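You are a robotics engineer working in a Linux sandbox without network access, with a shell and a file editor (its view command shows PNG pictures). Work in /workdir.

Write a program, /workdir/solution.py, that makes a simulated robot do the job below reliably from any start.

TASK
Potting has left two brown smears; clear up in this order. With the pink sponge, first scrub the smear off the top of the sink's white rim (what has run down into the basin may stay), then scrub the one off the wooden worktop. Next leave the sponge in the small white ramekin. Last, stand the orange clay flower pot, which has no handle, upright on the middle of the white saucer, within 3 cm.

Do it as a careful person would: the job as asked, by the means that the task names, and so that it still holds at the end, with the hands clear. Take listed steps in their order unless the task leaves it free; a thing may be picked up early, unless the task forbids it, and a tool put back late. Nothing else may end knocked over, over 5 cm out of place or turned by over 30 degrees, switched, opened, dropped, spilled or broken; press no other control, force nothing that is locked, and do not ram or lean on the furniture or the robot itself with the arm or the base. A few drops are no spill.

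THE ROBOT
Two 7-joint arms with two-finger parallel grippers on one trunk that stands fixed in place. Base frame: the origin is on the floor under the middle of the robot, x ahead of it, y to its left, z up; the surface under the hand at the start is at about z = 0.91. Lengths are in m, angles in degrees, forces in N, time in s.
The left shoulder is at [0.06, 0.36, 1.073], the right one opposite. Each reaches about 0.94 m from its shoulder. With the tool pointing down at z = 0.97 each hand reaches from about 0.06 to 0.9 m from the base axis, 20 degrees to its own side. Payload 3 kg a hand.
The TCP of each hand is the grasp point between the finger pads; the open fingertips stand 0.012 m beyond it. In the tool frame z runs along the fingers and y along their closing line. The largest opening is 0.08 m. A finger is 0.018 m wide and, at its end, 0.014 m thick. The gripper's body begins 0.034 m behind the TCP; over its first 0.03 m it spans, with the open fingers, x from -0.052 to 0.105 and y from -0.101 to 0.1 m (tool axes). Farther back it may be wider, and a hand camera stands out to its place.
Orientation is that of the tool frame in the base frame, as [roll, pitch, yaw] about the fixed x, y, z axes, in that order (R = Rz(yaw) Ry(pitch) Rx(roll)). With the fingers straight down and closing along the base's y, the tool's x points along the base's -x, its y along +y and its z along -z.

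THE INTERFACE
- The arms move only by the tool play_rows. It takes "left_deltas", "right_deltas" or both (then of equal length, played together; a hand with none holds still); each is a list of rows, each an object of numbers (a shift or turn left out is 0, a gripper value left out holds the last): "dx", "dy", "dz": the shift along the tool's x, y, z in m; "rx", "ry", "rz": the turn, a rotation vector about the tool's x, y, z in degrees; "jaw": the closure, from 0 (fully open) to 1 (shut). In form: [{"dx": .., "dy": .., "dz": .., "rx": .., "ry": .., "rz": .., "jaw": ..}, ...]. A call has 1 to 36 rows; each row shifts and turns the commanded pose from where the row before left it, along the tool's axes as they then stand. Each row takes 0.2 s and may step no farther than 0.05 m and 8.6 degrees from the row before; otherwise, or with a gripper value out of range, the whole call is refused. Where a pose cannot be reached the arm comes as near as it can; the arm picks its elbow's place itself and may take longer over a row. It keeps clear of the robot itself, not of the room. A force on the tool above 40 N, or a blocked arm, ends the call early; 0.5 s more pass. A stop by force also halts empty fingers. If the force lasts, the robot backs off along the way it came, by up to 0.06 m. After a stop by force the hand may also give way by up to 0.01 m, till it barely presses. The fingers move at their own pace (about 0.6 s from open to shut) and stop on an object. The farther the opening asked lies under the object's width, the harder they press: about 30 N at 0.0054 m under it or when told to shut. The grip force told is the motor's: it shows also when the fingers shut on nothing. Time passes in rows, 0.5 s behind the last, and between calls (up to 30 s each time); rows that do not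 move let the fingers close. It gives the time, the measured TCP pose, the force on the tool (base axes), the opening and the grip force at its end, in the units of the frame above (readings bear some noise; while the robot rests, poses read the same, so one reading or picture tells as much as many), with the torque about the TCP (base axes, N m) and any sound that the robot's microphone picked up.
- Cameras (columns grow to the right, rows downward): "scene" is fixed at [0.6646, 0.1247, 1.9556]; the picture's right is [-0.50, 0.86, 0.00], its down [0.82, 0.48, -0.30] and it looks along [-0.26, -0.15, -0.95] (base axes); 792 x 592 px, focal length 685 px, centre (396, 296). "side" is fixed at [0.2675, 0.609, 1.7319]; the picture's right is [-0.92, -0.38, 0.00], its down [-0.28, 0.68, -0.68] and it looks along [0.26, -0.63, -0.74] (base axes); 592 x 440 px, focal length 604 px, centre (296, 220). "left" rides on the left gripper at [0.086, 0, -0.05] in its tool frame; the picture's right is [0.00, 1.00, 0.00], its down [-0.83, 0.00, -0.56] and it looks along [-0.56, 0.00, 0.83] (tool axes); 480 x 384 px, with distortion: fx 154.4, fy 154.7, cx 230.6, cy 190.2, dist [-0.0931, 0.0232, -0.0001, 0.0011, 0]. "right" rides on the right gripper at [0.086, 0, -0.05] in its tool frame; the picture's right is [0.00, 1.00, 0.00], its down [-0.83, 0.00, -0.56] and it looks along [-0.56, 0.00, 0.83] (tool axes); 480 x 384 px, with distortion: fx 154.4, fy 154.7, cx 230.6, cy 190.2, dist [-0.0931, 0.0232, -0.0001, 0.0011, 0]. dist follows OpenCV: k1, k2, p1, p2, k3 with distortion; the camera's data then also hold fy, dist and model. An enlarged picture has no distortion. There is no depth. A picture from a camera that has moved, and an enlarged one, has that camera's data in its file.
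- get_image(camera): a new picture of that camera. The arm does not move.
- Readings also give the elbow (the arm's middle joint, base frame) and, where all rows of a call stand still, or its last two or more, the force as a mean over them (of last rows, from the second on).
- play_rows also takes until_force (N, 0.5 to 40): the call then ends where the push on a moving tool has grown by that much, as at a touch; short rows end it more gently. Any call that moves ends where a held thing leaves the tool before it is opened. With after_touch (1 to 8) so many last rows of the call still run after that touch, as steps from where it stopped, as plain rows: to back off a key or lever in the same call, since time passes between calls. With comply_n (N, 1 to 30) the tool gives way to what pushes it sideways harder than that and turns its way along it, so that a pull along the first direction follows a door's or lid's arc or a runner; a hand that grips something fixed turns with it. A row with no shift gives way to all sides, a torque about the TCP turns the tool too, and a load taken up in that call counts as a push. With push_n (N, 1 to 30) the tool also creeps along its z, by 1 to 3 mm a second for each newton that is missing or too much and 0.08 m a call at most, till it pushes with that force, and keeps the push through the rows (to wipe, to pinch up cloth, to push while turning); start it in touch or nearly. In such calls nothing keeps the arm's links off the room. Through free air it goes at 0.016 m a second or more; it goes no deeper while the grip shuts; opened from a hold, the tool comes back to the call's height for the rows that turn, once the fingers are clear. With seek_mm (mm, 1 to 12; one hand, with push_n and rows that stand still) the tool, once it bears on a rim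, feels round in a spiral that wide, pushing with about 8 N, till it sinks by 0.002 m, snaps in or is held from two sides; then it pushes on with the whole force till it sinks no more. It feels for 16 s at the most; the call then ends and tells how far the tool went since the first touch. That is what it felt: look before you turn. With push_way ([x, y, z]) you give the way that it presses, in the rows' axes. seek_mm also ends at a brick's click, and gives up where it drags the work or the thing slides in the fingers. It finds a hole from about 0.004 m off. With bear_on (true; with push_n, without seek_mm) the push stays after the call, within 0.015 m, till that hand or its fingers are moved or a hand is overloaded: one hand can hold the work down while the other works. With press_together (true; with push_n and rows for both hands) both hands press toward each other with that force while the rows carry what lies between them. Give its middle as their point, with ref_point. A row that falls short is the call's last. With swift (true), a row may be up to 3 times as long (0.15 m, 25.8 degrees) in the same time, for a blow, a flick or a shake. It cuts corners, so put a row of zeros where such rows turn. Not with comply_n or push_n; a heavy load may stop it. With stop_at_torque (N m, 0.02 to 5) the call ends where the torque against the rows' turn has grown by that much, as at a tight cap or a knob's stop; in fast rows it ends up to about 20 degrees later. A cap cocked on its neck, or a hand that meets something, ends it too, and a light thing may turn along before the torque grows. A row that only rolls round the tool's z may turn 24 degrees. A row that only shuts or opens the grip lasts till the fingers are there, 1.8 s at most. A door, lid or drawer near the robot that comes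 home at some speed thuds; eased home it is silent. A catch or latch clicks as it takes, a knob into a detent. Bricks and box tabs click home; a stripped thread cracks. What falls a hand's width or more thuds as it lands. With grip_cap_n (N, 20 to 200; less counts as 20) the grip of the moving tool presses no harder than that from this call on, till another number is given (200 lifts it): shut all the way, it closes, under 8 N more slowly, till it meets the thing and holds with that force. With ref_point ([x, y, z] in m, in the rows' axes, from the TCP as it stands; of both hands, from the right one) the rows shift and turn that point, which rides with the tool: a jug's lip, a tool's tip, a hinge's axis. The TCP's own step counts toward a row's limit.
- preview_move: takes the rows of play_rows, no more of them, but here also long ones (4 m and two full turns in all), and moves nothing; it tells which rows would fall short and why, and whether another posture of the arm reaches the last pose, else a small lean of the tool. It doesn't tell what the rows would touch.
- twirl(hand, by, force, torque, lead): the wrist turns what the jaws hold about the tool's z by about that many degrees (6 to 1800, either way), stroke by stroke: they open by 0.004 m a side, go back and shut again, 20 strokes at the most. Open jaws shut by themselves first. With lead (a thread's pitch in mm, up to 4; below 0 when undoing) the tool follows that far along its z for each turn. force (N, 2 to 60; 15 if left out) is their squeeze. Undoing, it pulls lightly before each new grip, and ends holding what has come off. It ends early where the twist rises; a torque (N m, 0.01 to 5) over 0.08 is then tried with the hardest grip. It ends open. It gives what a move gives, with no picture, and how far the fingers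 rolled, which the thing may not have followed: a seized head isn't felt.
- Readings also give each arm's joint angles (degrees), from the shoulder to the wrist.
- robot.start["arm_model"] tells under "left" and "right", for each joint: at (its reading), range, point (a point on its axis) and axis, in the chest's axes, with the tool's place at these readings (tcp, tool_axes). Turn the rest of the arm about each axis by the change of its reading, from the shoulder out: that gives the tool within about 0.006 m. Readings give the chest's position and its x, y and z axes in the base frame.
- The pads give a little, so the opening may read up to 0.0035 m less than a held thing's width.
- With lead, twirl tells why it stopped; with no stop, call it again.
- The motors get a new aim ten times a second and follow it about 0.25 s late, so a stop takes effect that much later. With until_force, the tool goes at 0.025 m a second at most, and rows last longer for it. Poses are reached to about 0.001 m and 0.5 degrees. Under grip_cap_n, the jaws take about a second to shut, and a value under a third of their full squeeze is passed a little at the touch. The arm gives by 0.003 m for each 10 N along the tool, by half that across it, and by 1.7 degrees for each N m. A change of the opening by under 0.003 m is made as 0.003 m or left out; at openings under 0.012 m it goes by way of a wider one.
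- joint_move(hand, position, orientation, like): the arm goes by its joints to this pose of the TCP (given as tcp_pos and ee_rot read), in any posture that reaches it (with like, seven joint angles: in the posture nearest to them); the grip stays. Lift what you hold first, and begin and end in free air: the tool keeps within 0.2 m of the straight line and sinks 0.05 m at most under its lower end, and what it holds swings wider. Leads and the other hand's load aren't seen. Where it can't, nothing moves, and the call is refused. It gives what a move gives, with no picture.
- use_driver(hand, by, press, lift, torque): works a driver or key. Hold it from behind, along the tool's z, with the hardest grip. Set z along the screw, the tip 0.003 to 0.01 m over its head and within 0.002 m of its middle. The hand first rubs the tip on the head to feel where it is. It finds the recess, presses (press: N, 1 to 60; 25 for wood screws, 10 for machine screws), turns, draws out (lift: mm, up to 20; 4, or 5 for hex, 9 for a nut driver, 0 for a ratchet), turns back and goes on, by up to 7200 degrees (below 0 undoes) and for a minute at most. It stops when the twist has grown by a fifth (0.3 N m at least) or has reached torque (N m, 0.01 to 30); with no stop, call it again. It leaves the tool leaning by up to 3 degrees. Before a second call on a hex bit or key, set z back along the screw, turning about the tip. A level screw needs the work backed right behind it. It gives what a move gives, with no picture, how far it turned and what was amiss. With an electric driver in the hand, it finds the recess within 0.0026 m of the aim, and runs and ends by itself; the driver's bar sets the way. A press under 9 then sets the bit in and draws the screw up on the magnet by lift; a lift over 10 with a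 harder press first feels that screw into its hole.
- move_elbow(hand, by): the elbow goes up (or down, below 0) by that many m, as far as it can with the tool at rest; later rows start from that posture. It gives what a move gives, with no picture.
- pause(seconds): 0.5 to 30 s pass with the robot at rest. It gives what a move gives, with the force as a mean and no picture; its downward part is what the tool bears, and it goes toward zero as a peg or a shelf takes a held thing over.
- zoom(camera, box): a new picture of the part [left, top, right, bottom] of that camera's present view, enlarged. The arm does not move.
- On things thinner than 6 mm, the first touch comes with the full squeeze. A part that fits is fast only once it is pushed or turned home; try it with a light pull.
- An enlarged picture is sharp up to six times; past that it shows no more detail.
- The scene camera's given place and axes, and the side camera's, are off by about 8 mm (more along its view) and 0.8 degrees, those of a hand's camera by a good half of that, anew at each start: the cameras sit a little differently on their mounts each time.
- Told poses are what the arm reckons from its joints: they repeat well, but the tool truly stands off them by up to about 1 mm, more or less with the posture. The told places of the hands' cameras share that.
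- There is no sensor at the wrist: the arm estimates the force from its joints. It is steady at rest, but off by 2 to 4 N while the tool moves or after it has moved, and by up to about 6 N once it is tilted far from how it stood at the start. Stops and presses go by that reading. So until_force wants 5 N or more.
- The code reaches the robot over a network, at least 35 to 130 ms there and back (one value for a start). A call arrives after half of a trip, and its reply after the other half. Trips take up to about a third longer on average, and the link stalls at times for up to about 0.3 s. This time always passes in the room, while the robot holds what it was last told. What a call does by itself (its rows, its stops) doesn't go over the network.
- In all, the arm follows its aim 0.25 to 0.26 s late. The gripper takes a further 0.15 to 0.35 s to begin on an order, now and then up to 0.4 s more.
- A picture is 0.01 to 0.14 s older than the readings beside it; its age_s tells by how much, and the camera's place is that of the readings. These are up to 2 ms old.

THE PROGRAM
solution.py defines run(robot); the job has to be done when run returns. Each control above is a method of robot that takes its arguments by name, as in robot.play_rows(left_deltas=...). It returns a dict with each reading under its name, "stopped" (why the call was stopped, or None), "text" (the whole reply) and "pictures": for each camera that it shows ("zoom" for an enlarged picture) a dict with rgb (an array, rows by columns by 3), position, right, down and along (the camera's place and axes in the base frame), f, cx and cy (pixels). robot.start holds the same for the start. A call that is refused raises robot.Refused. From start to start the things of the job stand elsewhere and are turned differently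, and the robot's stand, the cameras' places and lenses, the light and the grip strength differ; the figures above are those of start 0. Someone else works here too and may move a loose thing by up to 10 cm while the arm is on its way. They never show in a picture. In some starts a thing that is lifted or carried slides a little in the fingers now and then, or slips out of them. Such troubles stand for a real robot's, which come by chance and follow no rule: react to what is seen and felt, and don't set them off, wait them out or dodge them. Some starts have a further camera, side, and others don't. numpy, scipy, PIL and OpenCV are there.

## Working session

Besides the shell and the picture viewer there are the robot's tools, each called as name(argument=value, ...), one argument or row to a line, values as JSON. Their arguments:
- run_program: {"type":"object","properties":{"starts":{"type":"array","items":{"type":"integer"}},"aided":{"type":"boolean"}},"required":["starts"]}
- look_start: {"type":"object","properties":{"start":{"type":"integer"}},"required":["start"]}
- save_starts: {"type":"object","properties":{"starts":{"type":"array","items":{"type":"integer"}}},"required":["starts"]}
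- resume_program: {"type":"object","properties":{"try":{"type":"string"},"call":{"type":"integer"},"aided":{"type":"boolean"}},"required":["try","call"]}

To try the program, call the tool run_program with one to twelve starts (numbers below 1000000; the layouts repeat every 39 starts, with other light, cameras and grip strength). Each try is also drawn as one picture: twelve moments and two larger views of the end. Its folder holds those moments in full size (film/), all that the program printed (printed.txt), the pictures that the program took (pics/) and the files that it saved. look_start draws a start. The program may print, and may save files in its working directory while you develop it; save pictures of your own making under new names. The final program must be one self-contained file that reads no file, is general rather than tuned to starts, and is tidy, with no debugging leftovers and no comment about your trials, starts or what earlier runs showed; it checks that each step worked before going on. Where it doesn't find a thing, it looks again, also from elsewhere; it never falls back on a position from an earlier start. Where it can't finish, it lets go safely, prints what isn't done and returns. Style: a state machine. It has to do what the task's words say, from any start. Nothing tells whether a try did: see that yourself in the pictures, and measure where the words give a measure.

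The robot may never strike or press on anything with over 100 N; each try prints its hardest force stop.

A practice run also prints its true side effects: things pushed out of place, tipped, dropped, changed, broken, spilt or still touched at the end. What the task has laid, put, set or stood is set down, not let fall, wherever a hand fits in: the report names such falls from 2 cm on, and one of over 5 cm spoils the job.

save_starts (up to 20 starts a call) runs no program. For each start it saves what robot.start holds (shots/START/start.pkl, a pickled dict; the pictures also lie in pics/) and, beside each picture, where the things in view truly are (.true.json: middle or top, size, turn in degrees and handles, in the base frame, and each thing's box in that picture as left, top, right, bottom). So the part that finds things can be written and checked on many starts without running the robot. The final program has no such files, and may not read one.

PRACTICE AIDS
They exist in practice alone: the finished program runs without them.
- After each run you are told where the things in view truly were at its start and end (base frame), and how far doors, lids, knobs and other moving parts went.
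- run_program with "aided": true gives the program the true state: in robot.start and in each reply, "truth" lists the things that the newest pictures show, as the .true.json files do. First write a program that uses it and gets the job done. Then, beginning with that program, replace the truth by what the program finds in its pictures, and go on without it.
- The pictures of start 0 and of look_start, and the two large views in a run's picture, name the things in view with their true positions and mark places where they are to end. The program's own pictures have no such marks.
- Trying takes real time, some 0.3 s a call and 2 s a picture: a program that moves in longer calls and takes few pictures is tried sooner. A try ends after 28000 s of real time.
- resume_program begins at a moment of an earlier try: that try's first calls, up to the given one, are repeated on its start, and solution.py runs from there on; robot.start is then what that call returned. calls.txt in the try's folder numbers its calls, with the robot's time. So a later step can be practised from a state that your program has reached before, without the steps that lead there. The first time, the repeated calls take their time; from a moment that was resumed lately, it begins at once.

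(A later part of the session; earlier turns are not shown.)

run_program(
  starts=[40,41,42,43,44,45,46,47,48,49,50,51],
)

```text
start 40: the program ran to its end; ended at 175 s after 126 calls; force stops 0; side effects: none; picture: runs/020_start40/film.png
truly, at the start (base frame, m): pink sponge middle [0.38, -0.02, 0.923]; ramekin middle [0.503, -0.002, 0.933], turned 3.0 degrees; flower pot middle [0.452, -0.126, 0.95], turned 20.0 degrees; saucer middle [0.726, -0.114, 0.92], turned 0.0 degrees; kettle lid middle [0.605, -0.337, 1.125], turned to -0.0 degrees (shut 0.0, open 82.0); tap spout middle [0.712, 0.345, 1.175], turned to 0.0 degrees (shut -50.0, open 50.0); kettle middle [0.595, -0.363, 1.024], turned -110.0 degrees; kettle switch middle [0.496, -0.352, 0.948], turned to 0.0 degrees (shut 0.0, open 14.0); kettle base middle [0.606, -0.333, 0.921], turned -110.0 degrees; red mug middle [0.356, -0.397, 0.956], turned -70.0 degrees; kettle plug middle [0.821, -0.45, 1.114], turned -90.0 degrees; kettle socket switch middle [0.829, -0.476, 1.149], turned to 9.0 degrees (shut -9.0, open 9.0); sink plug middle [0.78, 0.12, 0.947], turned -90.0 degrees; cold tap middle [0.78, 0.274, 0.97], turned to 0.0 degrees (shut 0.0, open 90.0); long spoon middle [0.36, -0.28, 0.913], turned -82.0 degrees; fox planter middle [0.893, 0.087, 1.068], turned -90.0 degrees
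truly, at the end (base frame, m): pink sponge middle [0.504, -0.002, 0.934]; ramekin middle [0.504, -0.002, 0.933], turned 2.0 degrees; flower pot middle [0.725, -0.113, 0.959], turned 24.0 degrees; saucer middle [0.726, -0.114, 0.92], turned 0.0 degrees; kettle lid middle [0.605, -0.337, 1.125], turned to -0.0 degrees (shut 0.0, open 82.0); long spoon middle [0.36, -0.28, 0.913], turned -82.0 degrees; kettle switch middle [0.496, -0.352, 0.948], turned to 0.0 degrees (shut 0.0, open 14.0); red mug middle [0.356, -0.397, 0.956], turned -70.0 degrees; kettle middle [0.595, -0.363, 1.024], turned -110.0 degrees; kettle base middle [0.606, -0.333, 0.921], turned -110.0 degrees; tap spout middle [0.712, 0.345, 1.175], turned to 0.0 degrees (shut -50.0, open 50.0)
truly, parts that move: kettle lid turns from 0 (shut) to 82 (open) degrees: -0 at the start, -0 to -0 on the way, -0 at the end; tap spout turns from -50 (shut) to 50 (open) degrees: 0 at the start, 0 to 0 on the way, 0 at the end; kettle switch turns from 0 (shut) to 14 (open) degrees: 0 at the start, 0 to 0 on the way, 0 at the end; kettle socket switch turns from -9 (shut) to 9 (open) degrees: 9 at the start, 9 to 9 on the way, 9 at the end; cold tap turns from 0 (shut) to 90 (open) degrees: 0 at the start, 0 to 0 on the way, 0 at the end; salad spinner lid turns from 0 (shut) to 100 (open) degrees: -0 at the start, -0 to -0 on the way, -0 at the end
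done ['POT', 'RIM', 'SPONGE', 'WORKTOP'] visits {} cpu 8

start 41: the program ran to its end; ended at 208 s after 146 calls; force stops 0; side effects: none; picture: runs/020_start41/film.png
truly, at the start (base frame, m): pink sponge middle [0.38, -0.02, 0.923]; ramekin middle [0.456, -0.063, 0.933], turned 177.0 degrees; flower pot middle [0.48, -0.17, 0.95], turned -90.0 degrees; saucer middle [0.694, -0.041, 0.92], turned -168.0 degrees; kettle lid middle [0.605, -0.337, 1.125], turned to -0.0 degrees (shut 0.0, open 82.0); kettle middle [0.595, -0.363, 1.024], turned -110.0 degrees; kettle switch middle [0.496, -0.352, 0.948], turned to 0.0 degrees (shut 0.0, open 14.0); kettle base middle [0.606, -0.333, 0.921], turned -110.0 degrees; tap spout middle [0.712, 0.345, 1.175], turned to 0.0 degrees (shut -50.0, open 50.0); kettle plug middle [0.821, -0.45, 1.114], turned -90.0 degrees; kettle cord middle [0.787, -0.431, 0.963]; long spoon middle [0.36, -0.28, 0.913], turned -82.0 degrees; red mug middle [0.356, -0.398, 0.956], turned -70.0 degrees; sink plug middle [0.78, 0.12, 0.947], turned -90.0 degrees; cold tap middle [0.78, 0.274, 0.97], turned to 0.0 degrees (shut 0.0, open 90.0); sugar canister lid middle [0.74, -0.61, 1.055], turned -90.0 degrees
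truly, at the end (base frame, m): pink sponge middle [0.456, -0.064, 0.934]; ramekin middle [0.456, -0.063, 0.933], turned 177.0 degrees; flower pot middle [0.694, -0.039, 0.96], turned -91.0 degrees; saucer middle [0.694, -0.041, 0.92], turned -168.0 degrees; kettle lid middle [0.605, -0.337, 1.125], turned to -0.0 degrees (shut 0.0, open 82.0); long spoon middle [0.36, -0.28, 0.913], turned -82.0 degrees; kettle switch middle [0.496, -0.352, 0.948], turned to 0.0 degrees (shut 0.0, open 14.0); red mug middle [0.356, -0.398, 0.956], turned -70.0 degrees; kettle middle [0.595, -0.363, 1.024], turned -110.0 degrees; kettle base middle [0.606, -0.333, 0.921], turned -110.0 degrees; tap spout middle [0.712, 0.345, 1.175], turned to 0.0 degrees (shut -50.0, open 50.0)
truly, parts that move: kettle lid turns from 0 (shut) to 82 (open) degrees: -0 at the start, -0 to -0 on the way, -0 at the end; kettle switch turns from 0 (shut) to 14 (open) degrees: 0 at the start, 0 to 0 on the way, 0 at the end; tap spout turns from -50 (shut) to 50 (open) degrees: 0 at the start, 0 to 0 on the way, 0 at the end; cold tap turns from 0 (shut) to 90 (open) degrees: 0 at the start, 0 to 0 on the way, 0 at the end; salad spinner lid turns from 0 (shut) to 100 (open) degrees: -0 at the start, -0 to -0 on the way, -0 at the end
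done ['POT', 'RIM', 'SPONGE', 'WORKTOP'] visits {'TAKE_SPONGE': 2} cpu 10

start 42: the program ran to its end; ended at 175 s after 122 calls; force stops 0; side effects: none; picture: runs/020_start42/film.png
truly, at the start (base frame, m): pink sponge middle [0.38, -0.02, 0.923]; ramekin middle [0.514, -0.007, 0.933], turned -14.0 degrees; flower pot middle [0.51, -0.136, 0.95], turned -88.0 degrees; saucer middle [0.668, -0.035, 0.92], turned 78.0 degrees; kettle lid middle [0.605, -0.337, 1.125], turned to -0.0 degrees (shut 0.0, open 82.0); kettle middle [0.595, -0.363, 1.024], turned -110.0 degrees; kettle plug middle [0.821, -0.45, 1.114], turned -90.0 degrees; kettle socket switch middle [0.829, -0.476, 1.149], turned to 9.0 degrees (shut -9.0, open 9.0); kettle switch middle [0.496, -0.352, 0.948], turned to 0.0 degrees (shut 0.0, open 14.0); kettle base middle [0.606, -0.333, 0.921], turned -110.0 degrees; tap spout middle [0.712, 0.345, 1.175], turned to 0.0 degrees (shut -50.0, open 50.0); kettle cord middle [0.787, -0.431, 0.963]; sink plug middle [0.78, 0.12, 0.947], turned -90.0 degrees; sugar canister lid middle [0.74, -0.61, 1.055], turned -90.0 degrees; cold tap middle [0.78, 0.274, 0.97], turned to 0.0 degrees (shut 0.0, open 90.0); red mug middle [0.356, -0.397, 0.956], turned -70.0 degrees
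truly, at the end (base frame, m): pink sponge middle [0.514, -0.008, 0.934]; ramekin middle [0.514, -0.007, 0.933], turned -15.0 degrees; flower pot middle [0.667, -0.034, 0.959], turned -91.0 degrees; saucer middle [0.668, -0.035, 0.92], turned 78.0 degrees; kettle lid middle [0.605, -0.337, 1.125], turned to -0.0 degrees (shut 0.0, open 82.0); long spoon middle [0.36, -0.28, 0.913], turned -82.0 degrees; kettle switch middle [0.496, -0.352, 0.948], turned to 0.0 degrees (shut 0.0, open 14.0); red mug middle [0.356, -0.397, 0.956], turned -70.0 degrees; kettle middle [0.595, -0.363, 1.024], turned -110.0 degrees; kettle base middle [0.606, -0.333, 0.921], turned -110.0 degrees; tap spout middle [0.712, 0.345, 1.175], turned to 0.0 degrees (shut -50.0, open 50.0)
truly, parts that move: kettle lid turns from 0 (shut) to 82 (open) degrees: -0 at the start, -0 to -0 on the way, -0 at the end; kettle socket switch turns from -9 (shut) to 9 (open) degrees: 9 at the start, 9 to 9 on the way, 9 at the end; kettle switch turns from 0 (shut) to 14 (open) degrees: 0 at the start, 0 to 0 on the way, 0 at the end; tap spout turns from -50 (shut) to 50 (open) degrees: 0 at the start, 0 to 0 on the way, 0 at the end; cold tap turns from 0 (shut) to 90 (open) degrees: 0 at the start, 0 to 0 on the way, 0 at the end; salad spinner lid turns from 0 (shut) to 100 (open) degrees: -0 at the start, -0 to -0 on the way, -0 at the end; hot tap turns from 0 (shut) to 90 (open) degrees: 0 at the start, 0 to 0 on the way, 0 at the end
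done ['POT', 'RIM', 'SPONGE', 'WORKTOP'] visits {} cpu 7

start 43: the program ran to its end; ended at 182 s after 137 calls; force stops 0; side effects: none; picture: runs/020_start43/film.png
truly, at the start (base frame, m): pink sponge middle [0.38, -0.02, 0.923]; ramekin middle [0.485, -0.049, 0.933], turned -164.0 degrees; flower pot middle [0.422, -0.165, 0.95], turned 84.0 degrees; saucer middle [0.691, -0.086, 0.92], turned -96.0 degrees; kettle lid middle [0.605, -0.337, 1.125], turned to -0.0 degrees (shut 0.0, open 82.0); tap spout middle [0.712, 0.345, 1.175], turned to 0.0 degrees (shut -50.0, open 50.0); kettle middle [0.595, -0.363, 1.024], turned -110.0 degrees; kettle switch middle [0.496, -0.352, 0.948], turned to 0.0 degrees (shut 0.0, open 14.0); red mug middle [0.356, -0.397, 0.956], turned -70.0 degrees; long spoon middle [0.36, -0.28, 0.913], turned -82.0 degrees; kettle base middle [0.606, -0.333, 0.921], turned -110.0 degrees; cold tap middle [0.78, 0.274, 0.97], turned to 0.0 degrees (shut 0.0, open 90.0); salad spinner lid middle [0.389, -0.64, 1.051], turned to -0.0 degrees (shut 0.0, open 100.0); sink plug middle [0.78, 0.12, 0.947], turned -90.0 degrees; kettle plug middle [0.821, -0.45, 1.114], turned -90.0 degrees; fox planter middle [0.893, 0.087, 1.068], turned -90.0 degrees
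truly, at the end (base frame, m): pink sponge middle [0.522, -0.115, 0.933]; ramekin middle [0.521, -0.115, 0.933], turned -167.0 degrees; flower pot middle [0.69, -0.085, 0.959], turned 88.0 degrees; saucer middle [0.691, -0.086, 0.92], turned -95.0 degrees; kettle lid middle [0.605, -0.337, 1.125], turned to -0.0 degrees (shut 0.0, open 82.0); long spoon middle [0.36, -0.28, 0.913], turned -82.0 degrees; kettle switch middle [0.496, -0.352, 0.948], turned to 0.0 degrees (shut 0.0, open 14.0); red mug middle [0.356, -0.397, 0.956], turned -70.0 degrees; kettle middle [0.595, -0.363, 1.024], turned -110.0 degrees; kettle base middle [0.606, -0.333, 0.921], turned -110.0 degrees; tap spout middle [0.712, 0.345, 1.175], turned to 0.0 degrees (shut -50.0, open 50.0)
truly, parts that move: kettle lid turns from 0 (shut) to 82 (open) degrees: -0 at the start, -0 to -0 on the way, -0 at the end; tap spout turns from -50 (shut) to 50 (open) degrees: 0 at the start, 0 to 0 on the way, 0 at the end; kettle switch turns from 0 (shut) to 14 (open) degrees: 0 at the start, 0 to 0 on the way, 0 at the end; cold tap turns from 0 (shut) to 90 (open) degrees: 0 at the start, 0 to 0 on the way, 0 at the end; salad spinner lid turns from 0 (shut) to 100 (open) degrees: -0 at the start, -0 to -0 on the way, -0 at the end; salad spinner basket turns from 0 (shut) to 360 (open) degrees: -0 at the start, -0 to -0 on the way, -0 at the end
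done ['POT', 'RIM', 'SPONGE', 'WORKTOP'] visits {'TAKE_SPONGE': 2} cpu 9

start 44: the program ran to its end; ended at 159 s after 123 calls; force stops 0; side effects: none; picture: runs/020_start44/film.png
truly, at the start (base frame, m): pink sponge middle [0.38, -0.02, 0.923]; ramekin middle [0.507, -0.011, 0.933], turned -51.0 degrees; flower pot middle [0.396, -0.203, 0.95], turned -82.0 degrees; saucer middle [0.672, -0.099, 0.92], turned 89.0 degrees; kettle lid middle [0.605, -0.337, 1.125], turned to -0.0 degrees (shut 0.0, open 82.0); tap spout middle [0.712, 0.345, 1.175], turned to 0.0 degrees (shut -50.0, open 50.0); kettle middle [0.595, -0.363, 1.024], turned -110.0 degrees; kettle switch middle [0.496, -0.352, 0.948], turned to 0.0 degrees (shut 0.0, open 14.0); red mug middle [0.356, -0.397, 0.956], turned -70.0 degrees; kettle base middle [0.606, -0.333, 0.921], turned -110.0 degrees; long spoon middle [0.36, -0.28, 0.913], turned -82.0 degrees; cold tap middle [0.78, 0.274, 0.97], turned to 0.0 degrees (shut 0.0, open 90.0); sink plug middle [0.78, 0.12, 0.947], turned -90.0 degrees; salad spinner lid middle [0.389, -0.64, 1.051], turned to -0.0 degrees (shut 0.0, open 100.0); vinegar cruet middle [0.913, 0.22, 1.085], turned -90.0 degrees; fox planter middle [0.893, 0.087, 1.068], turned -90.0 degrees
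truly, at the end (base frame, m): pink sponge middle [0.507, -0.01, 0.933]; ramekin middle [0.507, -0.01, 0.933], turned -52.0 degrees; flower pot middle [0.671, -0.097, 0.959], turned -81.0 degrees; saucer middle [0.672, -0.099, 0.92], turned 89.0 degrees; kettle lid middle [0.605, -0.337, 1.125], turned to -0.0 degrees (shut 0.0, open 82.0); long spoon middle [0.36, -0.28, 0.913], turned -82.0 degrees; kettle switch middle [0.496, -0.352, 0.948], turned to 0.0 degrees (shut 0.0, open 14.0); red mug middle [0.356, -0.397, 0.956], turned -70.0 degrees; kettle middle [0.595, -0.363, 1.024], turned -110.0 degrees; kettle base middle [0.606, -0.333, 0.921], turned -110.0 degrees; tap spout middle [0.712, 0.345, 1.175], turned to 0.0 degrees (shut -50.0, open 50.0)
truly, parts that move: kettle lid turns from 0 (shut) to 82 (open) degrees: -0 at the start, -0 to -0 on the way, -0 at the end; tap spout turns from -50 (shut) to 50 (open) degrees: 0 at the start, 0 to 0 on the way, 0 at the end; kettle switch turns from 0 (shut) to 14 (open) degrees: 0 at the start, 0 to 0 on the way, 0 at the end; cold tap turns from 0 (shut) to 90 (open) degrees: 0 at the start, 0 to 0 on the way, 0 at the end; salad spinner lid turns from 0 (shut) to 100 (open) degrees: -0 at the start, -0 to -0 on the way, -0 at the end; salad spinner basket turns from 0 (shut) to 360 (open) degrees: -0 at the start, -0 to -0 on the way, -0 at the end
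done ['POT', 'RIM', 'SPONGE', 'WORKTOP'] visits {} cpu 8

start 45: the program ran to its end; ended at 183 s after 140 calls; force stops 0; side effects: none; picture: runs/020_start45/film.png
truly, at the start (base frame, m): pink sponge middle [0.38, -0.07, 0.923]; ramekin middle [0.5, -0.056, 0.933], turned -125.0 degrees; flower pot middle [0.443, -0.2, 0.95], turned -86.0 degrees; saucer middle [0.692, -0.142, 0.92], turned -82.0 degrees; kettle lid middle [0.605, -0.387, 1.125], turned to -0.0 degrees (shut 0.0, open 82.0); tap spout middle [0.712, 0.295, 1.175], turned to 0.0 degrees (shut -50.0, open 50.0); kettle switch middle [0.496, -0.402, 0.948], turned to 0.0 degrees (shut 0.0, open 14.0); kettle middle [0.595, -0.413, 1.024], turned -110.0 degrees; red mug middle [0.356, -0.447, 0.956], turned -70.0 degrees; long spoon middle [0.36, -0.33, 0.913], turned -82.0 degrees; fox planter middle [0.893, 0.037, 1.068], turned -90.0 degrees; sink plug middle [0.78, 0.07, 0.947], turned -90.0 degrees; cold tap middle [0.78, 0.224, 0.97], turned to 0.0 degrees (shut 0.0, open 90.0); kettle base middle [0.606, -0.383, 0.921], turned -110.0 degrees; vinegar cruet middle [0.913, 0.17, 1.085], turned -90.0 degrees; salad spinner lid middle [0.389, -0.69, 1.051], turned to -0.0 degrees (shut 0.0, open 100.0)
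truly, at the end (base frame, m): pink sponge middle [0.499, -0.056, 0.934]; ramekin middle [0.499, -0.055, 0.933], turned -125.0 degrees; flower pot middle [0.693, -0.142, 0.959], turned -92.0 degrees; saucer middle [0.692, -0.142, 0.92], turned -82.0 degrees; kettle lid middle [0.605, -0.387, 1.125], turned to -0.0 degrees (shut 0.0, open 82.0); long spoon middle [0.36, -0.33, 0.913], turned -82.0 degrees; kettle switch middle [0.496, -0.402, 0.948], turned to 0.0 degrees (shut 0.0, open 14.0); red mug middle [0.356, -0.447, 0.956], turned -70.0 degrees; kettle middle [0.595, -0.413, 1.024], turned -110.0 degrees; kettle base middle [0.606, -0.383, 0.921], turned -110.0 degrees; tap spout middle [0.712, 0.295, 1.175], turned to 0.0 degrees (shut -50.0, open 50.0)
truly, parts that move: kettle lid turns from 0 (shut) to 82 (open) degrees: -0 at the start, -0 to -0 on the way, -0 at the end; tap spout turns from -50 (shut) to 50 (open) degrees: 0 at the start, 0 to 0 on the way, 0 at the end; kettle switch turns from 0 (shut) to 14 (open) degrees: 0 at the start, 0 to 0 on the way, 0 at the end; cold tap turns from 0 (shut) to 90 (open) degrees: 0 at the start, 0 to 0 on the way, 0 at the end; salad spinner lid turns from 0 (shut) to 100 (open) degrees: -0 at the start, -0 to -0 on the way, -0 at the end
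done ['POT', 'RIM', 'SPONGE', 'WORKTOP'] visits {'LEAVE_SPONGE': 2, 'RECOVER': 2, 'STAND_POT': 2} cpu 9

start 46: the program ran to its end; ended at 170 s after 126 calls; force stops 0; side effects: none; picture: runs/020_start46/film.png
truly, at the start (base frame, m): pink sponge middle [0.38, -0.02, 0.923]; ramekin middle [0.569, 0.001, 0.933], turned 150.0 degrees; flower pot middle [0.48, -0.17, 0.95], turned -90.0 degrees; saucer middle [0.737, -0.128, 0.92], turned 96.0 degrees; kettle lid middle [0.605, -0.337, 1.125], turned to -0.0 degrees (shut 0.0, open 82.0); tap spout middle [0.712, 0.345, 1.175], turned to 0.0 degrees (shut -50.0, open 50.0); kettle middle [0.595, -0.363, 1.024], turned -110.0 degrees; kettle switch middle [0.496, -0.352, 0.948], turned to 0.0 degrees (shut 0.0, open 14.0); red mug middle [0.356, -0.397, 0.956], turned -70.0 degrees; long spoon middle [0.36, -0.28, 0.913], turned -82.0 degrees; cold tap middle [0.78, 0.274, 0.97], turned to 0.0 degrees (shut 0.0, open 90.0); kettle base middle [0.606, -0.333, 0.921], turned -110.0 degrees; sink plug middle [0.78, 0.12, 0.947], turned -90.0 degrees; fox planter middle [0.893, 0.087, 1.068], turned -90.0 degrees; salad spinner lid middle [0.389, -0.64, 1.051], turned to -0.0 degrees (shut 0.0, open 100.0); vinegar cruet middle [0.913, 0.22, 1.085], turned -90.0 degrees
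truly, at the end (base frame, m): pink sponge middle [0.569, 0.002, 0.934]; ramekin middle [0.569, 0.002, 0.933], turned 150.0 degrees; flower pot middle [0.736, -0.128, 0.959], turned -92.0 degrees; saucer middle [0.737, -0.128, 0.92], turned 96.0 degrees; kettle lid middle [0.605, -0.337, 1.125], turned to -0.0 degrees (shut 0.0, open 82.0); long spoon middle [0.36, -0.28, 0.913], turned -82.0 degrees; kettle switch middle [0.496, -0.352, 0.948], turned to 0.0 degrees (shut 0.0, open 14.0); red mug middle [0.356, -0.397, 0.956], turned -70.0 degrees; kettle middle [0.595, -0.363, 1.024], turned -110.0 degrees; kettle base middle [0.606, -0.333, 0.921], turned -110.0 degrees; tap spout middle [0.712, 0.345, 1.175], turned to 0.0 degrees (shut -50.0, open 50.0)
truly, parts that move: kettle lid turns from 0 (shut) to 82 (open) degrees: -0 at the start, -0 to -0 on the way, -0 at the end; tap spout turns from -50 (shut) to 50 (open) degrees: 0 at the start, 0 to 0 on the way, 0 at the end; kettle switch turns from 0 (shut) to 14 (open) degrees: 0 at the start, 0 to 0 on the way, 0 at the end; cold tap turns from 0 (shut) to 90 (open) degrees: 0 at the start, 0 to 0 on the way, 0 at the end; salad spinner lid turns from 0 (shut) to 100 (open) degrees: -0 at the start, -0 to -0 on the way, -0 at the end; salad spinner basket turns from 0 (shut) to 360 (open) degrees: -0 at the start, -0 to -0 on the way, -0 at the end
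done ['POT', 'RIM', 'SPONGE', 'WORKTOP'] visits {} cpu 9

start 47: the program ran to its end; ended at 167 s after 121 calls; force stops 0; side effects: none; picture: runs/020_start47/film.png
truly, at the start (base frame, m): pink sponge middle [0.38, 0.03, 0.923]; ramekin middle [0.402, -0.068, 0.933], turned 76.0 degrees; flower pot middle [0.543, -0.087, 0.95], turned 2.0 degrees; saucer middle [0.704, -0.008, 0.92], turned -162.0 degrees; kettle lid middle [0.605, -0.287, 1.125], turned to -0.0 degrees (shut 0.0, open 82.0); tap spout middle [0.712, 0.395, 1.175], turned to 0.0 degrees (shut -50.0, open 50.0); kettle middle [0.595, -0.313, 1.024], turned -110.0 degrees; kettle switch middle [0.496, -0.302, 0.948], turned to 0.0 degrees (shut 0.0, open 14.0); long spoon middle [0.36, -0.23, 0.913], turned -82.0 degrees; red mug middle [0.356, -0.348, 0.956], turned -70.0 degrees; kettle base middle [0.606, -0.283, 0.921], turned -110.0 degrees; cold tap middle [0.78, 0.324, 0.97], turned to 0.0 degrees (shut 0.0, open 90.0); fox planter middle [0.893, 0.137, 1.068], turned -90.0 degrees; sink plug middle [0.78, 0.17, 0.947], turned -90.0 degrees; vinegar cruet middle [0.913, 0.27, 1.085], turned -90.0 degrees; kettle plug middle [0.821, -0.4, 1.114], turned -90.0 degrees
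truly, at the end (base frame, m): pink sponge middle [0.402, -0.067, 0.934]; ramekin middle [0.402, -0.067, 0.933], turned 75.0 degrees; flower pot middle [0.705, -0.008, 0.959], turned -2.0 degrees; saucer middle [0.704, -0.009, 0.92], turned -162.0 degrees; kettle lid middle [0.605, -0.287, 1.125], turned to -0.0 degrees (shut 0.0, open 82.0); red mug middle [0.356, -0.348, 0.956], turned -70.0 degrees; kettle switch middle [0.496, -0.302, 0.948], turned to 0.0 degrees (shut 0.0, open 14.0); long spoon middle [0.36, -0.23, 0.913], turned -82.0 degrees; kettle middle [0.595, -0.313, 1.024], turned -110.0 degrees; kettle base middle [0.606, -0.283, 0.921], turned -110.0 degrees; tap spout middle [0.712, 0.395, 1.175], turned to 0.0 degrees (shut -50.0, open 50.0); salad spinner lid middle [0.388, -0.59, 1.051], turned to -0.0 degrees (shut 0.0, open 100.0)
truly, parts that move: kettle lid turns from 0 (shut) to 82 (open) degrees: -0 at the start, -0 to -0 on the way, -0 at the end; tap spout turns from -50 (shut) to 50 (open) degrees: 0 at the start, 0 to 0 on the way, 0 at the end; kettle switch turns from 0 (shut) to 14 (open) degrees: 0 at the start, 0 to 0 on the way, 0 at the end; cold tap turns from 0 (shut) to 90 (open) degrees: 0 at the start, 0 to 0 on the way, 0 at the end; kettle socket switch turns from -9 (shut) to 9 (open) degrees: 9 at the start, 9 to 9 on the way, 9 at the end; salad spinner lid turns from 0 (shut) to 100 (open) degrees: -0 at the start, -0 to -0 on the way, -0 at the end; salad spinner basket turns from 0 (shut) to 360 (open) degrees: -0 at the start, -0 to -0 on the way, -0 at the end
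done ['POT', 'RIM', 'SPONGE', 'WORKTOP'] visits {} cpu 7

start 48: the program ran to its end; ended at 185 s after 146 calls; force stops 0; side effects: none; picture: runs/020_start48/film.png
truly, at the start (base frame, m): pink sponge middle [0.43, -0.02, 0.923]; ramekin middle [0.526, -0.009, 0.933], turned 72.0 degrees; flower pot middle [0.532, -0.14, 0.95], turned 4.0 degrees; saucer middle [0.721, -0.046, 0.92], turned -96.0 degrees; kettle lid middle [0.655, -0.337, 1.125], turned to -0.0 degrees (shut 0.0, open 82.0); kettle middle [0.645, -0.363, 1.024], turned -110.0 degrees; kettle switch middle [0.546, -0.352, 0.948], turned to 0.0 degrees (shut 0.0, open 14.0); kettle base middle [0.656, -0.333, 0.921], turned -110.0 degrees; tap spout middle [0.762, 0.345, 1.175], turned to 0.0 degrees (shut -50.0, open 50.0); red mug middle [0.406, -0.398, 0.956], turned -70.0 degrees; long spoon middle [0.41, -0.28, 0.913], turned -82.0 degrees; kettle plug middle [0.871, -0.45, 1.114], turned -90.0 degrees; kettle socket switch middle [0.879, -0.476, 1.149], turned to 9.0 degrees (shut -9.0, open 9.0); kettle cord middle [0.837, -0.431, 0.963]; cold tap middle [0.83, 0.274, 0.97], turned to 0.0 degrees (shut 0.0, open 90.0); sink plug middle [0.83, 0.12, 0.947], turned -90.0 degrees
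truly, at the end (base frame, m): pink sponge middle [0.528, -0.009, 0.934]; ramekin middle [0.528, -0.009, 0.933], turned 73.0 degrees; flower pot middle [0.72, -0.046, 0.959], turned 0.0 degrees; saucer middle [0.721, -0.047, 0.92], turned -95.0 degrees; kettle lid middle [0.655, -0.337, 1.125], turned to -0.0 degrees (shut 0.0, open 82.0); long spoon middle [0.41, -0.28, 0.913], turned -82.0 degrees; red mug middle [0.406, -0.398, 0.956], turned -70.0 degrees; kettle switch middle [0.546, -0.352, 0.948], turned to 0.0 degrees (shut 0.0, open 14.0); kettle middle [0.645, -0.363, 1.024], turned -110.0 degrees; kettle base middle [0.656, -0.333, 0.921], turned -110.0 degrees
truly, parts that move: kettle lid turns from 0 (shut) to 82 (open) degrees: -0 at the start, -0 to -0 on the way, -0 at the end; kettle switch turns from 0 (shut) to 14 (open) degrees: 0 at the start, 0 to 0 on the way, 0 at the end; tap spout turns from -50 (shut) to 50 (open) degrees: 0 at the start, 0 to 0 on the way, 0 at the end; kettle socket switch turns from -9 (shut) to 9 (open) degrees: 9 at the start, 9 to 9 on the way, 9 at the end; cold tap turns from 0 (shut) to 90 (open) degrees: 0 at the start, 0 to 0 on the way, 0 at the end; salad spinner lid turns from 0 (shut) to 100 (open) degrees: -0 at the start, -0 to -0 on the way, -0 at the end
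done ['POT', 'RIM', 'SPONGE', 'WORKTOP'] visits {'TAKE_SPONGE': 2} cpu 9

start 49: the program ran to its end; ended at 199 s after 145 calls; force stops 0; side effects: none; picture: runs/020_start49/film.png
truly, at the start (base frame, m): pink sponge middle [0.53, -0.07, 0.923]; ramekin middle [0.626, -0.049, 0.933], turned -13.0 degrees; flower pot middle [0.597, -0.169, 0.95], turned -7.0 degrees; saucer middle [0.834, -0.14, 0.92], turned -141.0 degrees; kettle lid middle [0.755, -0.387, 1.125], turned to -0.0 degrees (shut 0.0, open 82.0); red mug middle [0.506, -0.447, 0.956], turned -70.0 degrees; kettle switch middle [0.646, -0.402, 0.948], turned to 0.0 degrees (shut 0.0, open 14.0); kettle middle [0.745, -0.413, 1.024], turned -110.0 degrees; tap spout middle [0.862, 0.295, 1.175], turned to 0.0 degrees (shut -50.0, open 50.0); long spoon middle [0.51, -0.33, 0.913], turned -82.0 degrees; salad spinner lid middle [0.539, -0.69, 1.051], turned to -0.0 degrees (shut 0.0, open 100.0); kettle base middle [0.756, -0.383, 0.921], turned -110.0 degrees; salad spinner basket middle [0.54, -0.69, 0.968], turned to -0.0 degrees (shut 0.0, open 360.0); salad spinner middle [0.546, -0.698, 0.98], turned -90.0 degrees
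truly, at the end (base frame, m): pink sponge middle [0.626, -0.049, 0.934]; ramekin middle [0.626, -0.048, 0.933], turned -14.0 degrees; flower pot middle [0.833, -0.139, 0.959], turned -3.0 degrees; saucer middle [0.834, -0.14, 0.92], turned -141.0 degrees; long spoon middle [0.51, -0.33, 0.913], turned -82.0 degrees; red mug middle [0.506, -0.447, 0.956], turned -70.0 degrees; kettle lid middle [0.755, -0.387, 1.125], turned to -0.0 degrees (shut 0.0, open 82.0); kettle switch middle [0.646, -0.402, 0.948], turned to 0.0 degrees (shut 0.0, open 14.0)
truly, parts that move: kettle lid turns from 0 (shut) to 82 (open) degrees: -0 at the start, -0 to -0 on the way, -0 at the end; kettle switch turns from 0 (shut) to 14 (open) degrees: 0 at the start, 0 to 0 on the way, 0 at the end; tap spout turns from -50 (shut) to 50 (open) degrees: 0 at the start, 0 to 0 on the way, 0 at the end; salad spinner lid turns from 0 (shut) to 100 (open) degrees: -0 at the start, -0 to -0 on the way, -0 at the end; salad spinner basket turns from 0 (shut) to 360 (open) degrees: -0 at the start, -0 to -0 on the way, -0 at the end; cold tap turns from 0 (shut) to 90 (open) degrees: 0 at the start, 0 to 0 on the way, 0 at the end
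done ['POT', 'RIM', 'SPONGE', 'WORKTOP'] visits {'TAKE_SPONGE': 2} cpu 9

start 50: the program ran to its end; ended at 186 s after 145 calls; force stops 0; side effects: none; picture: runs/020_start50/film.png
truly, at the start (base frame, m): pink sponge middle [0.43, -0.02, 0.923]; ramekin middle [0.521, -0.052, 0.933], turned -172.0 degrees; flower pot middle [0.53, -0.17, 0.95], turned -90.0 degrees; saucer middle [0.75, -0.118, 0.92], turned 74.0 degrees; kettle lid middle [0.655, -0.337, 1.125], turned to -0.0 degrees (shut 0.0, open 82.0); kettle middle [0.645, -0.363, 1.024], turned -110.0 degrees; kettle switch middle [0.546, -0.352, 0.948], turned to 0.0 degrees (shut 0.0, open 14.0); kettle base middle [0.656, -0.333, 0.921], turned -110.0 degrees; tap spout middle [0.762, 0.345, 1.175], turned to 0.0 degrees (shut -50.0, open 50.0); kettle plug middle [0.871, -0.45, 1.114], turned -90.0 degrees; kettle socket switch middle [0.879, -0.476, 1.149], turned to 9.0 degrees (shut -9.0, open 9.0); red mug middle [0.406, -0.398, 0.956], turned -70.0 degrees; kettle cord middle [0.837, -0.431, 0.963]; long spoon middle [0.41, -0.28, 0.913], turned -82.0 degrees; sugar canister lid middle [0.79, -0.61, 1.055], turned -90.0 degrees; sink plug middle [0.83, 0.12, 0.947], turned -90.0 degrees
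truly, at the end (base frame, m): pink sponge middle [0.521, -0.053, 0.935]; ramekin middle [0.521, -0.052, 0.933], turned -172.0 degrees; flower pot middle [0.749, -0.118, 0.959], turned -87.0 degrees; saucer middle [0.75, -0.119, 0.92], turned 74.0 degrees; kettle lid middle [0.655, -0.337, 1.125], turned to -0.0 degrees (shut 0.0, open 82.0); long spoon middle [0.41, -0.28, 0.913], turned -82.0 degrees; red mug middle [0.406, -0.398, 0.956], turned -70.0 degrees; kettle switch middle [0.546, -0.352, 0.948], turned to 0.0 degrees (shut 0.0, open 14.0); kettle middle [0.645, -0.363, 1.024], turned -110.0 degrees; kettle base middle [0.656, -0.333, 0.921], turned -110.0 degrees
truly, parts that move: kettle lid turns from 0 (shut) to 82 (open) degrees: -0 at the start, -0 to -0 on the way, -0 at the end; kettle switch turns from 0 (shut) to 14 (open) degrees: 0 at the start, 0 to 0 on the way, 0 at the end; tap spout turns from -50 (shut) to 50 (open) degrees: 0 at the start, 0 to 0 on the way, 0 at the end; kettle socket switch turns from -9 (shut) to 9 (open) degrees: 9 at the start, 9 to 9 on the way, 9 at the end; salad spinner lid turns from 0 (shut) to 100 (open) degrees: -0 at the start, -0 to -0 on the way, -0 at the end; cold tap turns from 0 (shut) to 90 (open) degrees: 0 at the start, 0 to 0 on the way, 0 at the end
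done ['POT', 'RIM', 'SPONGE', 'WORKTOP'] visits {'TAKE_SPONGE': 2} cpu 8

start 51: the program ran to its end; ended at 176 s after 125 calls; force stops 0; side effects: none; picture: runs/020_start51/film.png
truly, at the start (base frame, m): pink sponge middle [0.43, -0.07, 0.923]; ramekin middle [0.619, -0.064, 0.933], turned -173.0 degrees; flower pot middle [0.557, -0.194, 0.95], turned 166.0 degrees; saucer middle [0.823, -0.103, 0.92], turned 108.0 degrees; kettle lid middle [0.655, -0.387, 1.125], turned to -0.0 degrees (shut 0.0, open 82.0); long spoon middle [0.41, -0.33, 0.913], turned -82.0 degrees; kettle switch middle [0.546, -0.402, 0.948], turned to 0.0 degrees (shut 0.0, open 14.0); red mug middle [0.406, -0.448, 0.956], turned -70.0 degrees; kettle middle [0.645, -0.413, 1.024], turned -110.0 degrees; kettle base middle [0.656, -0.383, 0.921], turned -110.0 degrees; tap spout middle [0.762, 0.295, 1.175], turned to 0.0 degrees (shut -50.0, open 50.0); salad spinner lid middle [0.438, -0.69, 1.051], turned to -0.0 degrees (shut 0.0, open 100.0)
truly, at the end (base frame, m): pink sponge middle [0.62, -0.065, 0.934]; ramekin middle [0.62, -0.065, 0.933], turned -174.0 degrees; flower pot middle [0.825, -0.103, 0.959], turned 171.0 degrees; saucer middle [0.823, -0.104, 0.92], turned 108.0 degrees; kettle lid middle [0.655, -0.387, 1.125], turned to -0.0 degrees (shut 0.0, open 82.0); long spoon middle [0.41, -0.33, 0.913], turned -82.0 degrees; red mug middle [0.406, -0.448, 0.956], turned -70.0 degrees; kettle switch middle [0.546, -0.402, 0.948], turned to 0.0 degrees (shut 0.0, open 14.0); kettle middle [0.645, -0.413, 1.024], turned -110.0 degrees; kettle base middle [0.656, -0.383, 0.921], turned -110.0 degrees
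truly, parts that move: kettle lid turns from 0 (shut) to 82 (open) degrees: -0 at the start, -0 to -0 on the way, -0 at the end; kettle switch turns from 0 (shut) to 14 (open) degrees: 0 at the start, 0 to 0 on the way, 0 at the end; tap spout turns from -50 (shut) to 50 (open) degrees: 0 at the start, 0 to 0 on the way, 0 at the end; salad spinner lid turns from 0 (shut) to 100 (open) degrees: -0 at the start, -0 to -0 on the way, -0 at the end; cold tap turns from 0 (shut) to 90 (open) degrees: 0 at the start, 0 to 0 on the way, 0 at the end; kettle socket switch turns from -9 (shut) to 9 (open) degrees: 9 at the start, 9 to 9 on the way, 9 at the end
done ['POT', 'RIM', 'SPONGE', 'WORKTOP'] visits {} cpu 9
```

```bash
cd /workdir; for s in 41 43 45 48 49 50; do echo == $s; grep -v "pic\|sight\|sponge (\|dbg" runs/020_start$s/log.txt | cut -c1-200; done; ls runs/020_start41 runs/020_start41/film | head -80
```

```text
== 41
   0.0 CLEAR_THE_WAY
   4.6 SURVEY
  23.6 TAKE_SPONGE
         STOP stopped in row 3 (right hand): the held thing left the tool; the commanded pose is now the measured one [ 0.3808 -0.0189  0.9365 -0.2993 -0.2   ] [ 1.  -0.4  1. ] 0.0483 4.2
  45.1 LAY_SPONGE_DOWN
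  53.1 TAKE_SPONGE
  67.5 SCRUB_RIM
  92.2 SCRUB_WORKTOP
 128.8 LEAVE_SPONGE
 143.1 PRESS_SPONGE_IN
 153.3 CHECK_SPONGE
 155.3 FIND_POT
 158.9 TAKE_POT
 174.3 STAND_POT
 194.6 CHECK_POT
 202.4   the pot stands 3 mm off the saucer's middle
 207.9 done: scrub the smear off the sink's rim
 207.9 done: scrub the smear off the worktop
 207.9 done: leave the sponge in the ramekin
 207.9 done: stand the flower pot on the saucer
== 43
   0.0 CLEAR_THE_WAY
   4.5 SURVEY
  20.8 TAKE_SPONGE
  36.3   setback: the ramekin has left its place
  36.3 RECOVER
  37.9 FIND_AGAIN
  40.2 TAKE_SPONGE
  53.6 SCRUB_RIM
  77.8 SCRUB_WORKTOP
 102.6 LEAVE_SPONGE
 118.7 PRESS_SPONGE_IN
 128.8 CHECK_SPONGE
 131.3 FIND_POT
 136.4 TAKE_POT
 148.7 STAND_POT
         STOP stopped in row 11 (right hand): the force on the tool changed by as much as was asked; the commanded pose now lies on the row's line, as far along as the tool got [ 0.6751 -0.0499  0.991
 170.0 CHECK_POT
 176.7   the pot stands 1 mm off the saucer's middle
 182.1 done: scrub the smear off the sink's rim
 182.1 done: scrub the smear off the worktop
 182.1 done: leave the sponge in the ramekin
 182.1 done: stand the flower pot on the saucer
== 45
   0.0 CLEAR_THE_WAY
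   3.7 SURVEY
  18.4 TAKE_SPONGE
  37.8 SCRUB_RIM
  63.0 SCRUB_WORKTOP
  97.2 LEAVE_SPONGE
 105.2   setback: the ramekin has left its place
 105.2 RECOVER
 106.1 FIND_AGAIN
 109.1 LEAVE_SPONGE
 119.8 PRESS_SPONGE_IN
 130.1 CHECK_SPONGE
 131.9 FIND_POT
 135.8 TAKE_POT
 150.4 STAND_POT
 152.1   setback: the pot has slid in the fingers
 152.1 RECOVER
 153.0 STAND_POT
 171.0 CHECK_POT
 177.8   the pot stands 6 mm off the saucer's middle
 183.0 done: scrub the smear off the sink's rim
 183.0 done: scrub the smear off the worktop
 183.0 done: leave the sponge in the ramekin
 183.0 done: stand the flower pot on the saucer
== 48
   0.0 CLEAR_THE_WAY
   3.5 SURVEY
  19.8 TAKE_SPONGE
         STOP stopped in row 4 (right hand): the held thing left the tool; the commanded pose is now the measured one [ 0.4302 -0.0196  0.9355 -0.2     0.1   ] [ 1.  -0.6  1.3] 0.0498 4.2
  41.3 LAY_SPONGE_DOWN
  49.3 TAKE_SPONGE
         STOP stopped in row 4 (right hand): the held thing left the tool; the commanded pose is now the measured one [  0.4072  -0.0374   0.9365 -90.0997  -0.1   ] [2.  0.  4.2] 0.0239 6.4
  63.9 SCRUB_RIM
         STOP stopped in row 5 (right hand): the held thing left the tool; the commanded pose is now the measured one [  0.4163   0.0644   0.9526 -90.0983   0.2   ] [1.9 0.9 3.9] 0.0241 6.4
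  89.5 SCRUB_WORKTOP
 113.2 LEAVE_SPONGE
 127.8 PRESS_SPONGE_IN
 138.0 CHECK_SPONGE
 139.9 FIND_POT
 143.7 TAKE_POT
 158.1 STAND_POT
         STOP stopped in row 10 (right hand): the force on the tool changed by as much as was asked; the commanded pose now lies on the row's line, as far along as the tool got [ 0.7095 -0.0117  0.993
 175.9 CHECK_POT
 179.2   the pot stands 1 mm off the saucer's middle
 184.6 done: scrub the smear off the sink's rim
 184.6 done: scrub the smear off the worktop
 184.6 done: leave the sponge in the ramekin
 184.6 done: stand the flower pot on the saucer
== 49
   0.0 CLEAR_THE_WAY
   3.4 SURVEY
  19.1 TAKE_SPONGE
         STOP stopped in row 4 (right hand): the held thing left the tool; the commanded pose is now the measured one [ 0.516  -0.0678  0.9369 -0.4    14.6   ] [1.6 1.  2.1] 0.0494 3.2
  46.7 LAY_SPONGE_DOWN
  54.4 TAKE_SPONGE
  69.1 SCRUB_RIM
  93.7 SCRUB_WORKTOP
 127.6 LEAVE_SPONGE
 143.4 PRESS_SPONGE_IN
 153.7 CHECK_SPONGE
 155.6 FIND_POT
 159.8 TAKE_POT
 172.8 STAND_POT
         STOP stopped in row 10 (right hand): the force on the tool changed by as much as was asked; the commanded pose now lies on the row's line, as far along as the tool got [ 0.8187 -0.1042  0.990
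 192.1 CHECK_POT
 194.0   the pot stands 1 mm off the saucer's middle
 199.1 done: scrub the smear off the sink's rim
 199.1 done: scrub the smear off the worktop
 199.1 done: leave the sponge in the ramekin
 199.1 done: stand the flower pot on the saucer
== 50
   0.0 CLEAR_THE_WAY
   3.7 SURVEY
  19.4 TAKE_SPONGE
         STOP stopped in row 2 (right hand): the held thing left the tool; the commanded pose is now the measured one [ 0.4295 -0.0203  0.9503  0.5014  0.2   ] [0.1 1.2 0.2] 0.049 3.1
  36.8 LAY_SPONGE_DOWN
  44.7 TAKE_SPONGE
  57.9 SCRUB_RIM
  82.2 SCRUB_WORKTOP
 110.3 LEAVE_SPONGE
 124.8 PRESS_SPONGE_IN
 135.0 CHECK_SPONGE
 136.8 FIND_POT
 140.3 TAKE_POT
 154.8 STAND_POT
         STOP stopped in row 12 (right hand): the force on the tool changed by as much as was asked; the commanded pose now lies on the row's line, as far along as the tool got [ 0.7218 -0.0906  0.991
 172.9 CHECK_POT
 180.3   the pot stands 2 mm off the saucer's middle
 186.0 done: scrub the smear off the sink's rim
 186.0 done: scrub the smear off the worktop
 186.0 done: leave the sponge in the ramekin
 186.0 done: stand the flower pot on the saucer
runs/020_start41:
calls.txt
film
film.png
log.txt
map006_rim_smear.npy
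map017_rim_smear.npy
map019_worktop_rest.npy
pics
printed.txt
solution.py
v001.pkl
v002.pkl
v003.pkl
v004.pkl
v005.pkl
v006.pkl
v007.pkl
v008.pkl
v009.pkl
v010.pkl
v011.pkl
v012.pkl
v013.pkl
v014.pkl
v015.pkl
v016.pkl
v017.pkl
v018.pkl
v019.pkl
v020.pkl
v021.pkl
v022.pkl
v023.pkl
v024.pkl
v025.pkl
v026.pkl
v027.pkl
v028.pkl
v029.pkl
v030.pkl
v031.pkl
v032.pkl
v033.pkl
v034.pkl
v035.pkl
v036.pkl
v037.pkl
v038.pkl

runs/020_start41/film:
00_0s.png
01_30s.png
02_45s.png
03_61s.png
04_71s.png
05_93s.png
06_129s.png
07_137s.png
08_156s.png
09_166s.png
10_186s.png
11_208s.png
```

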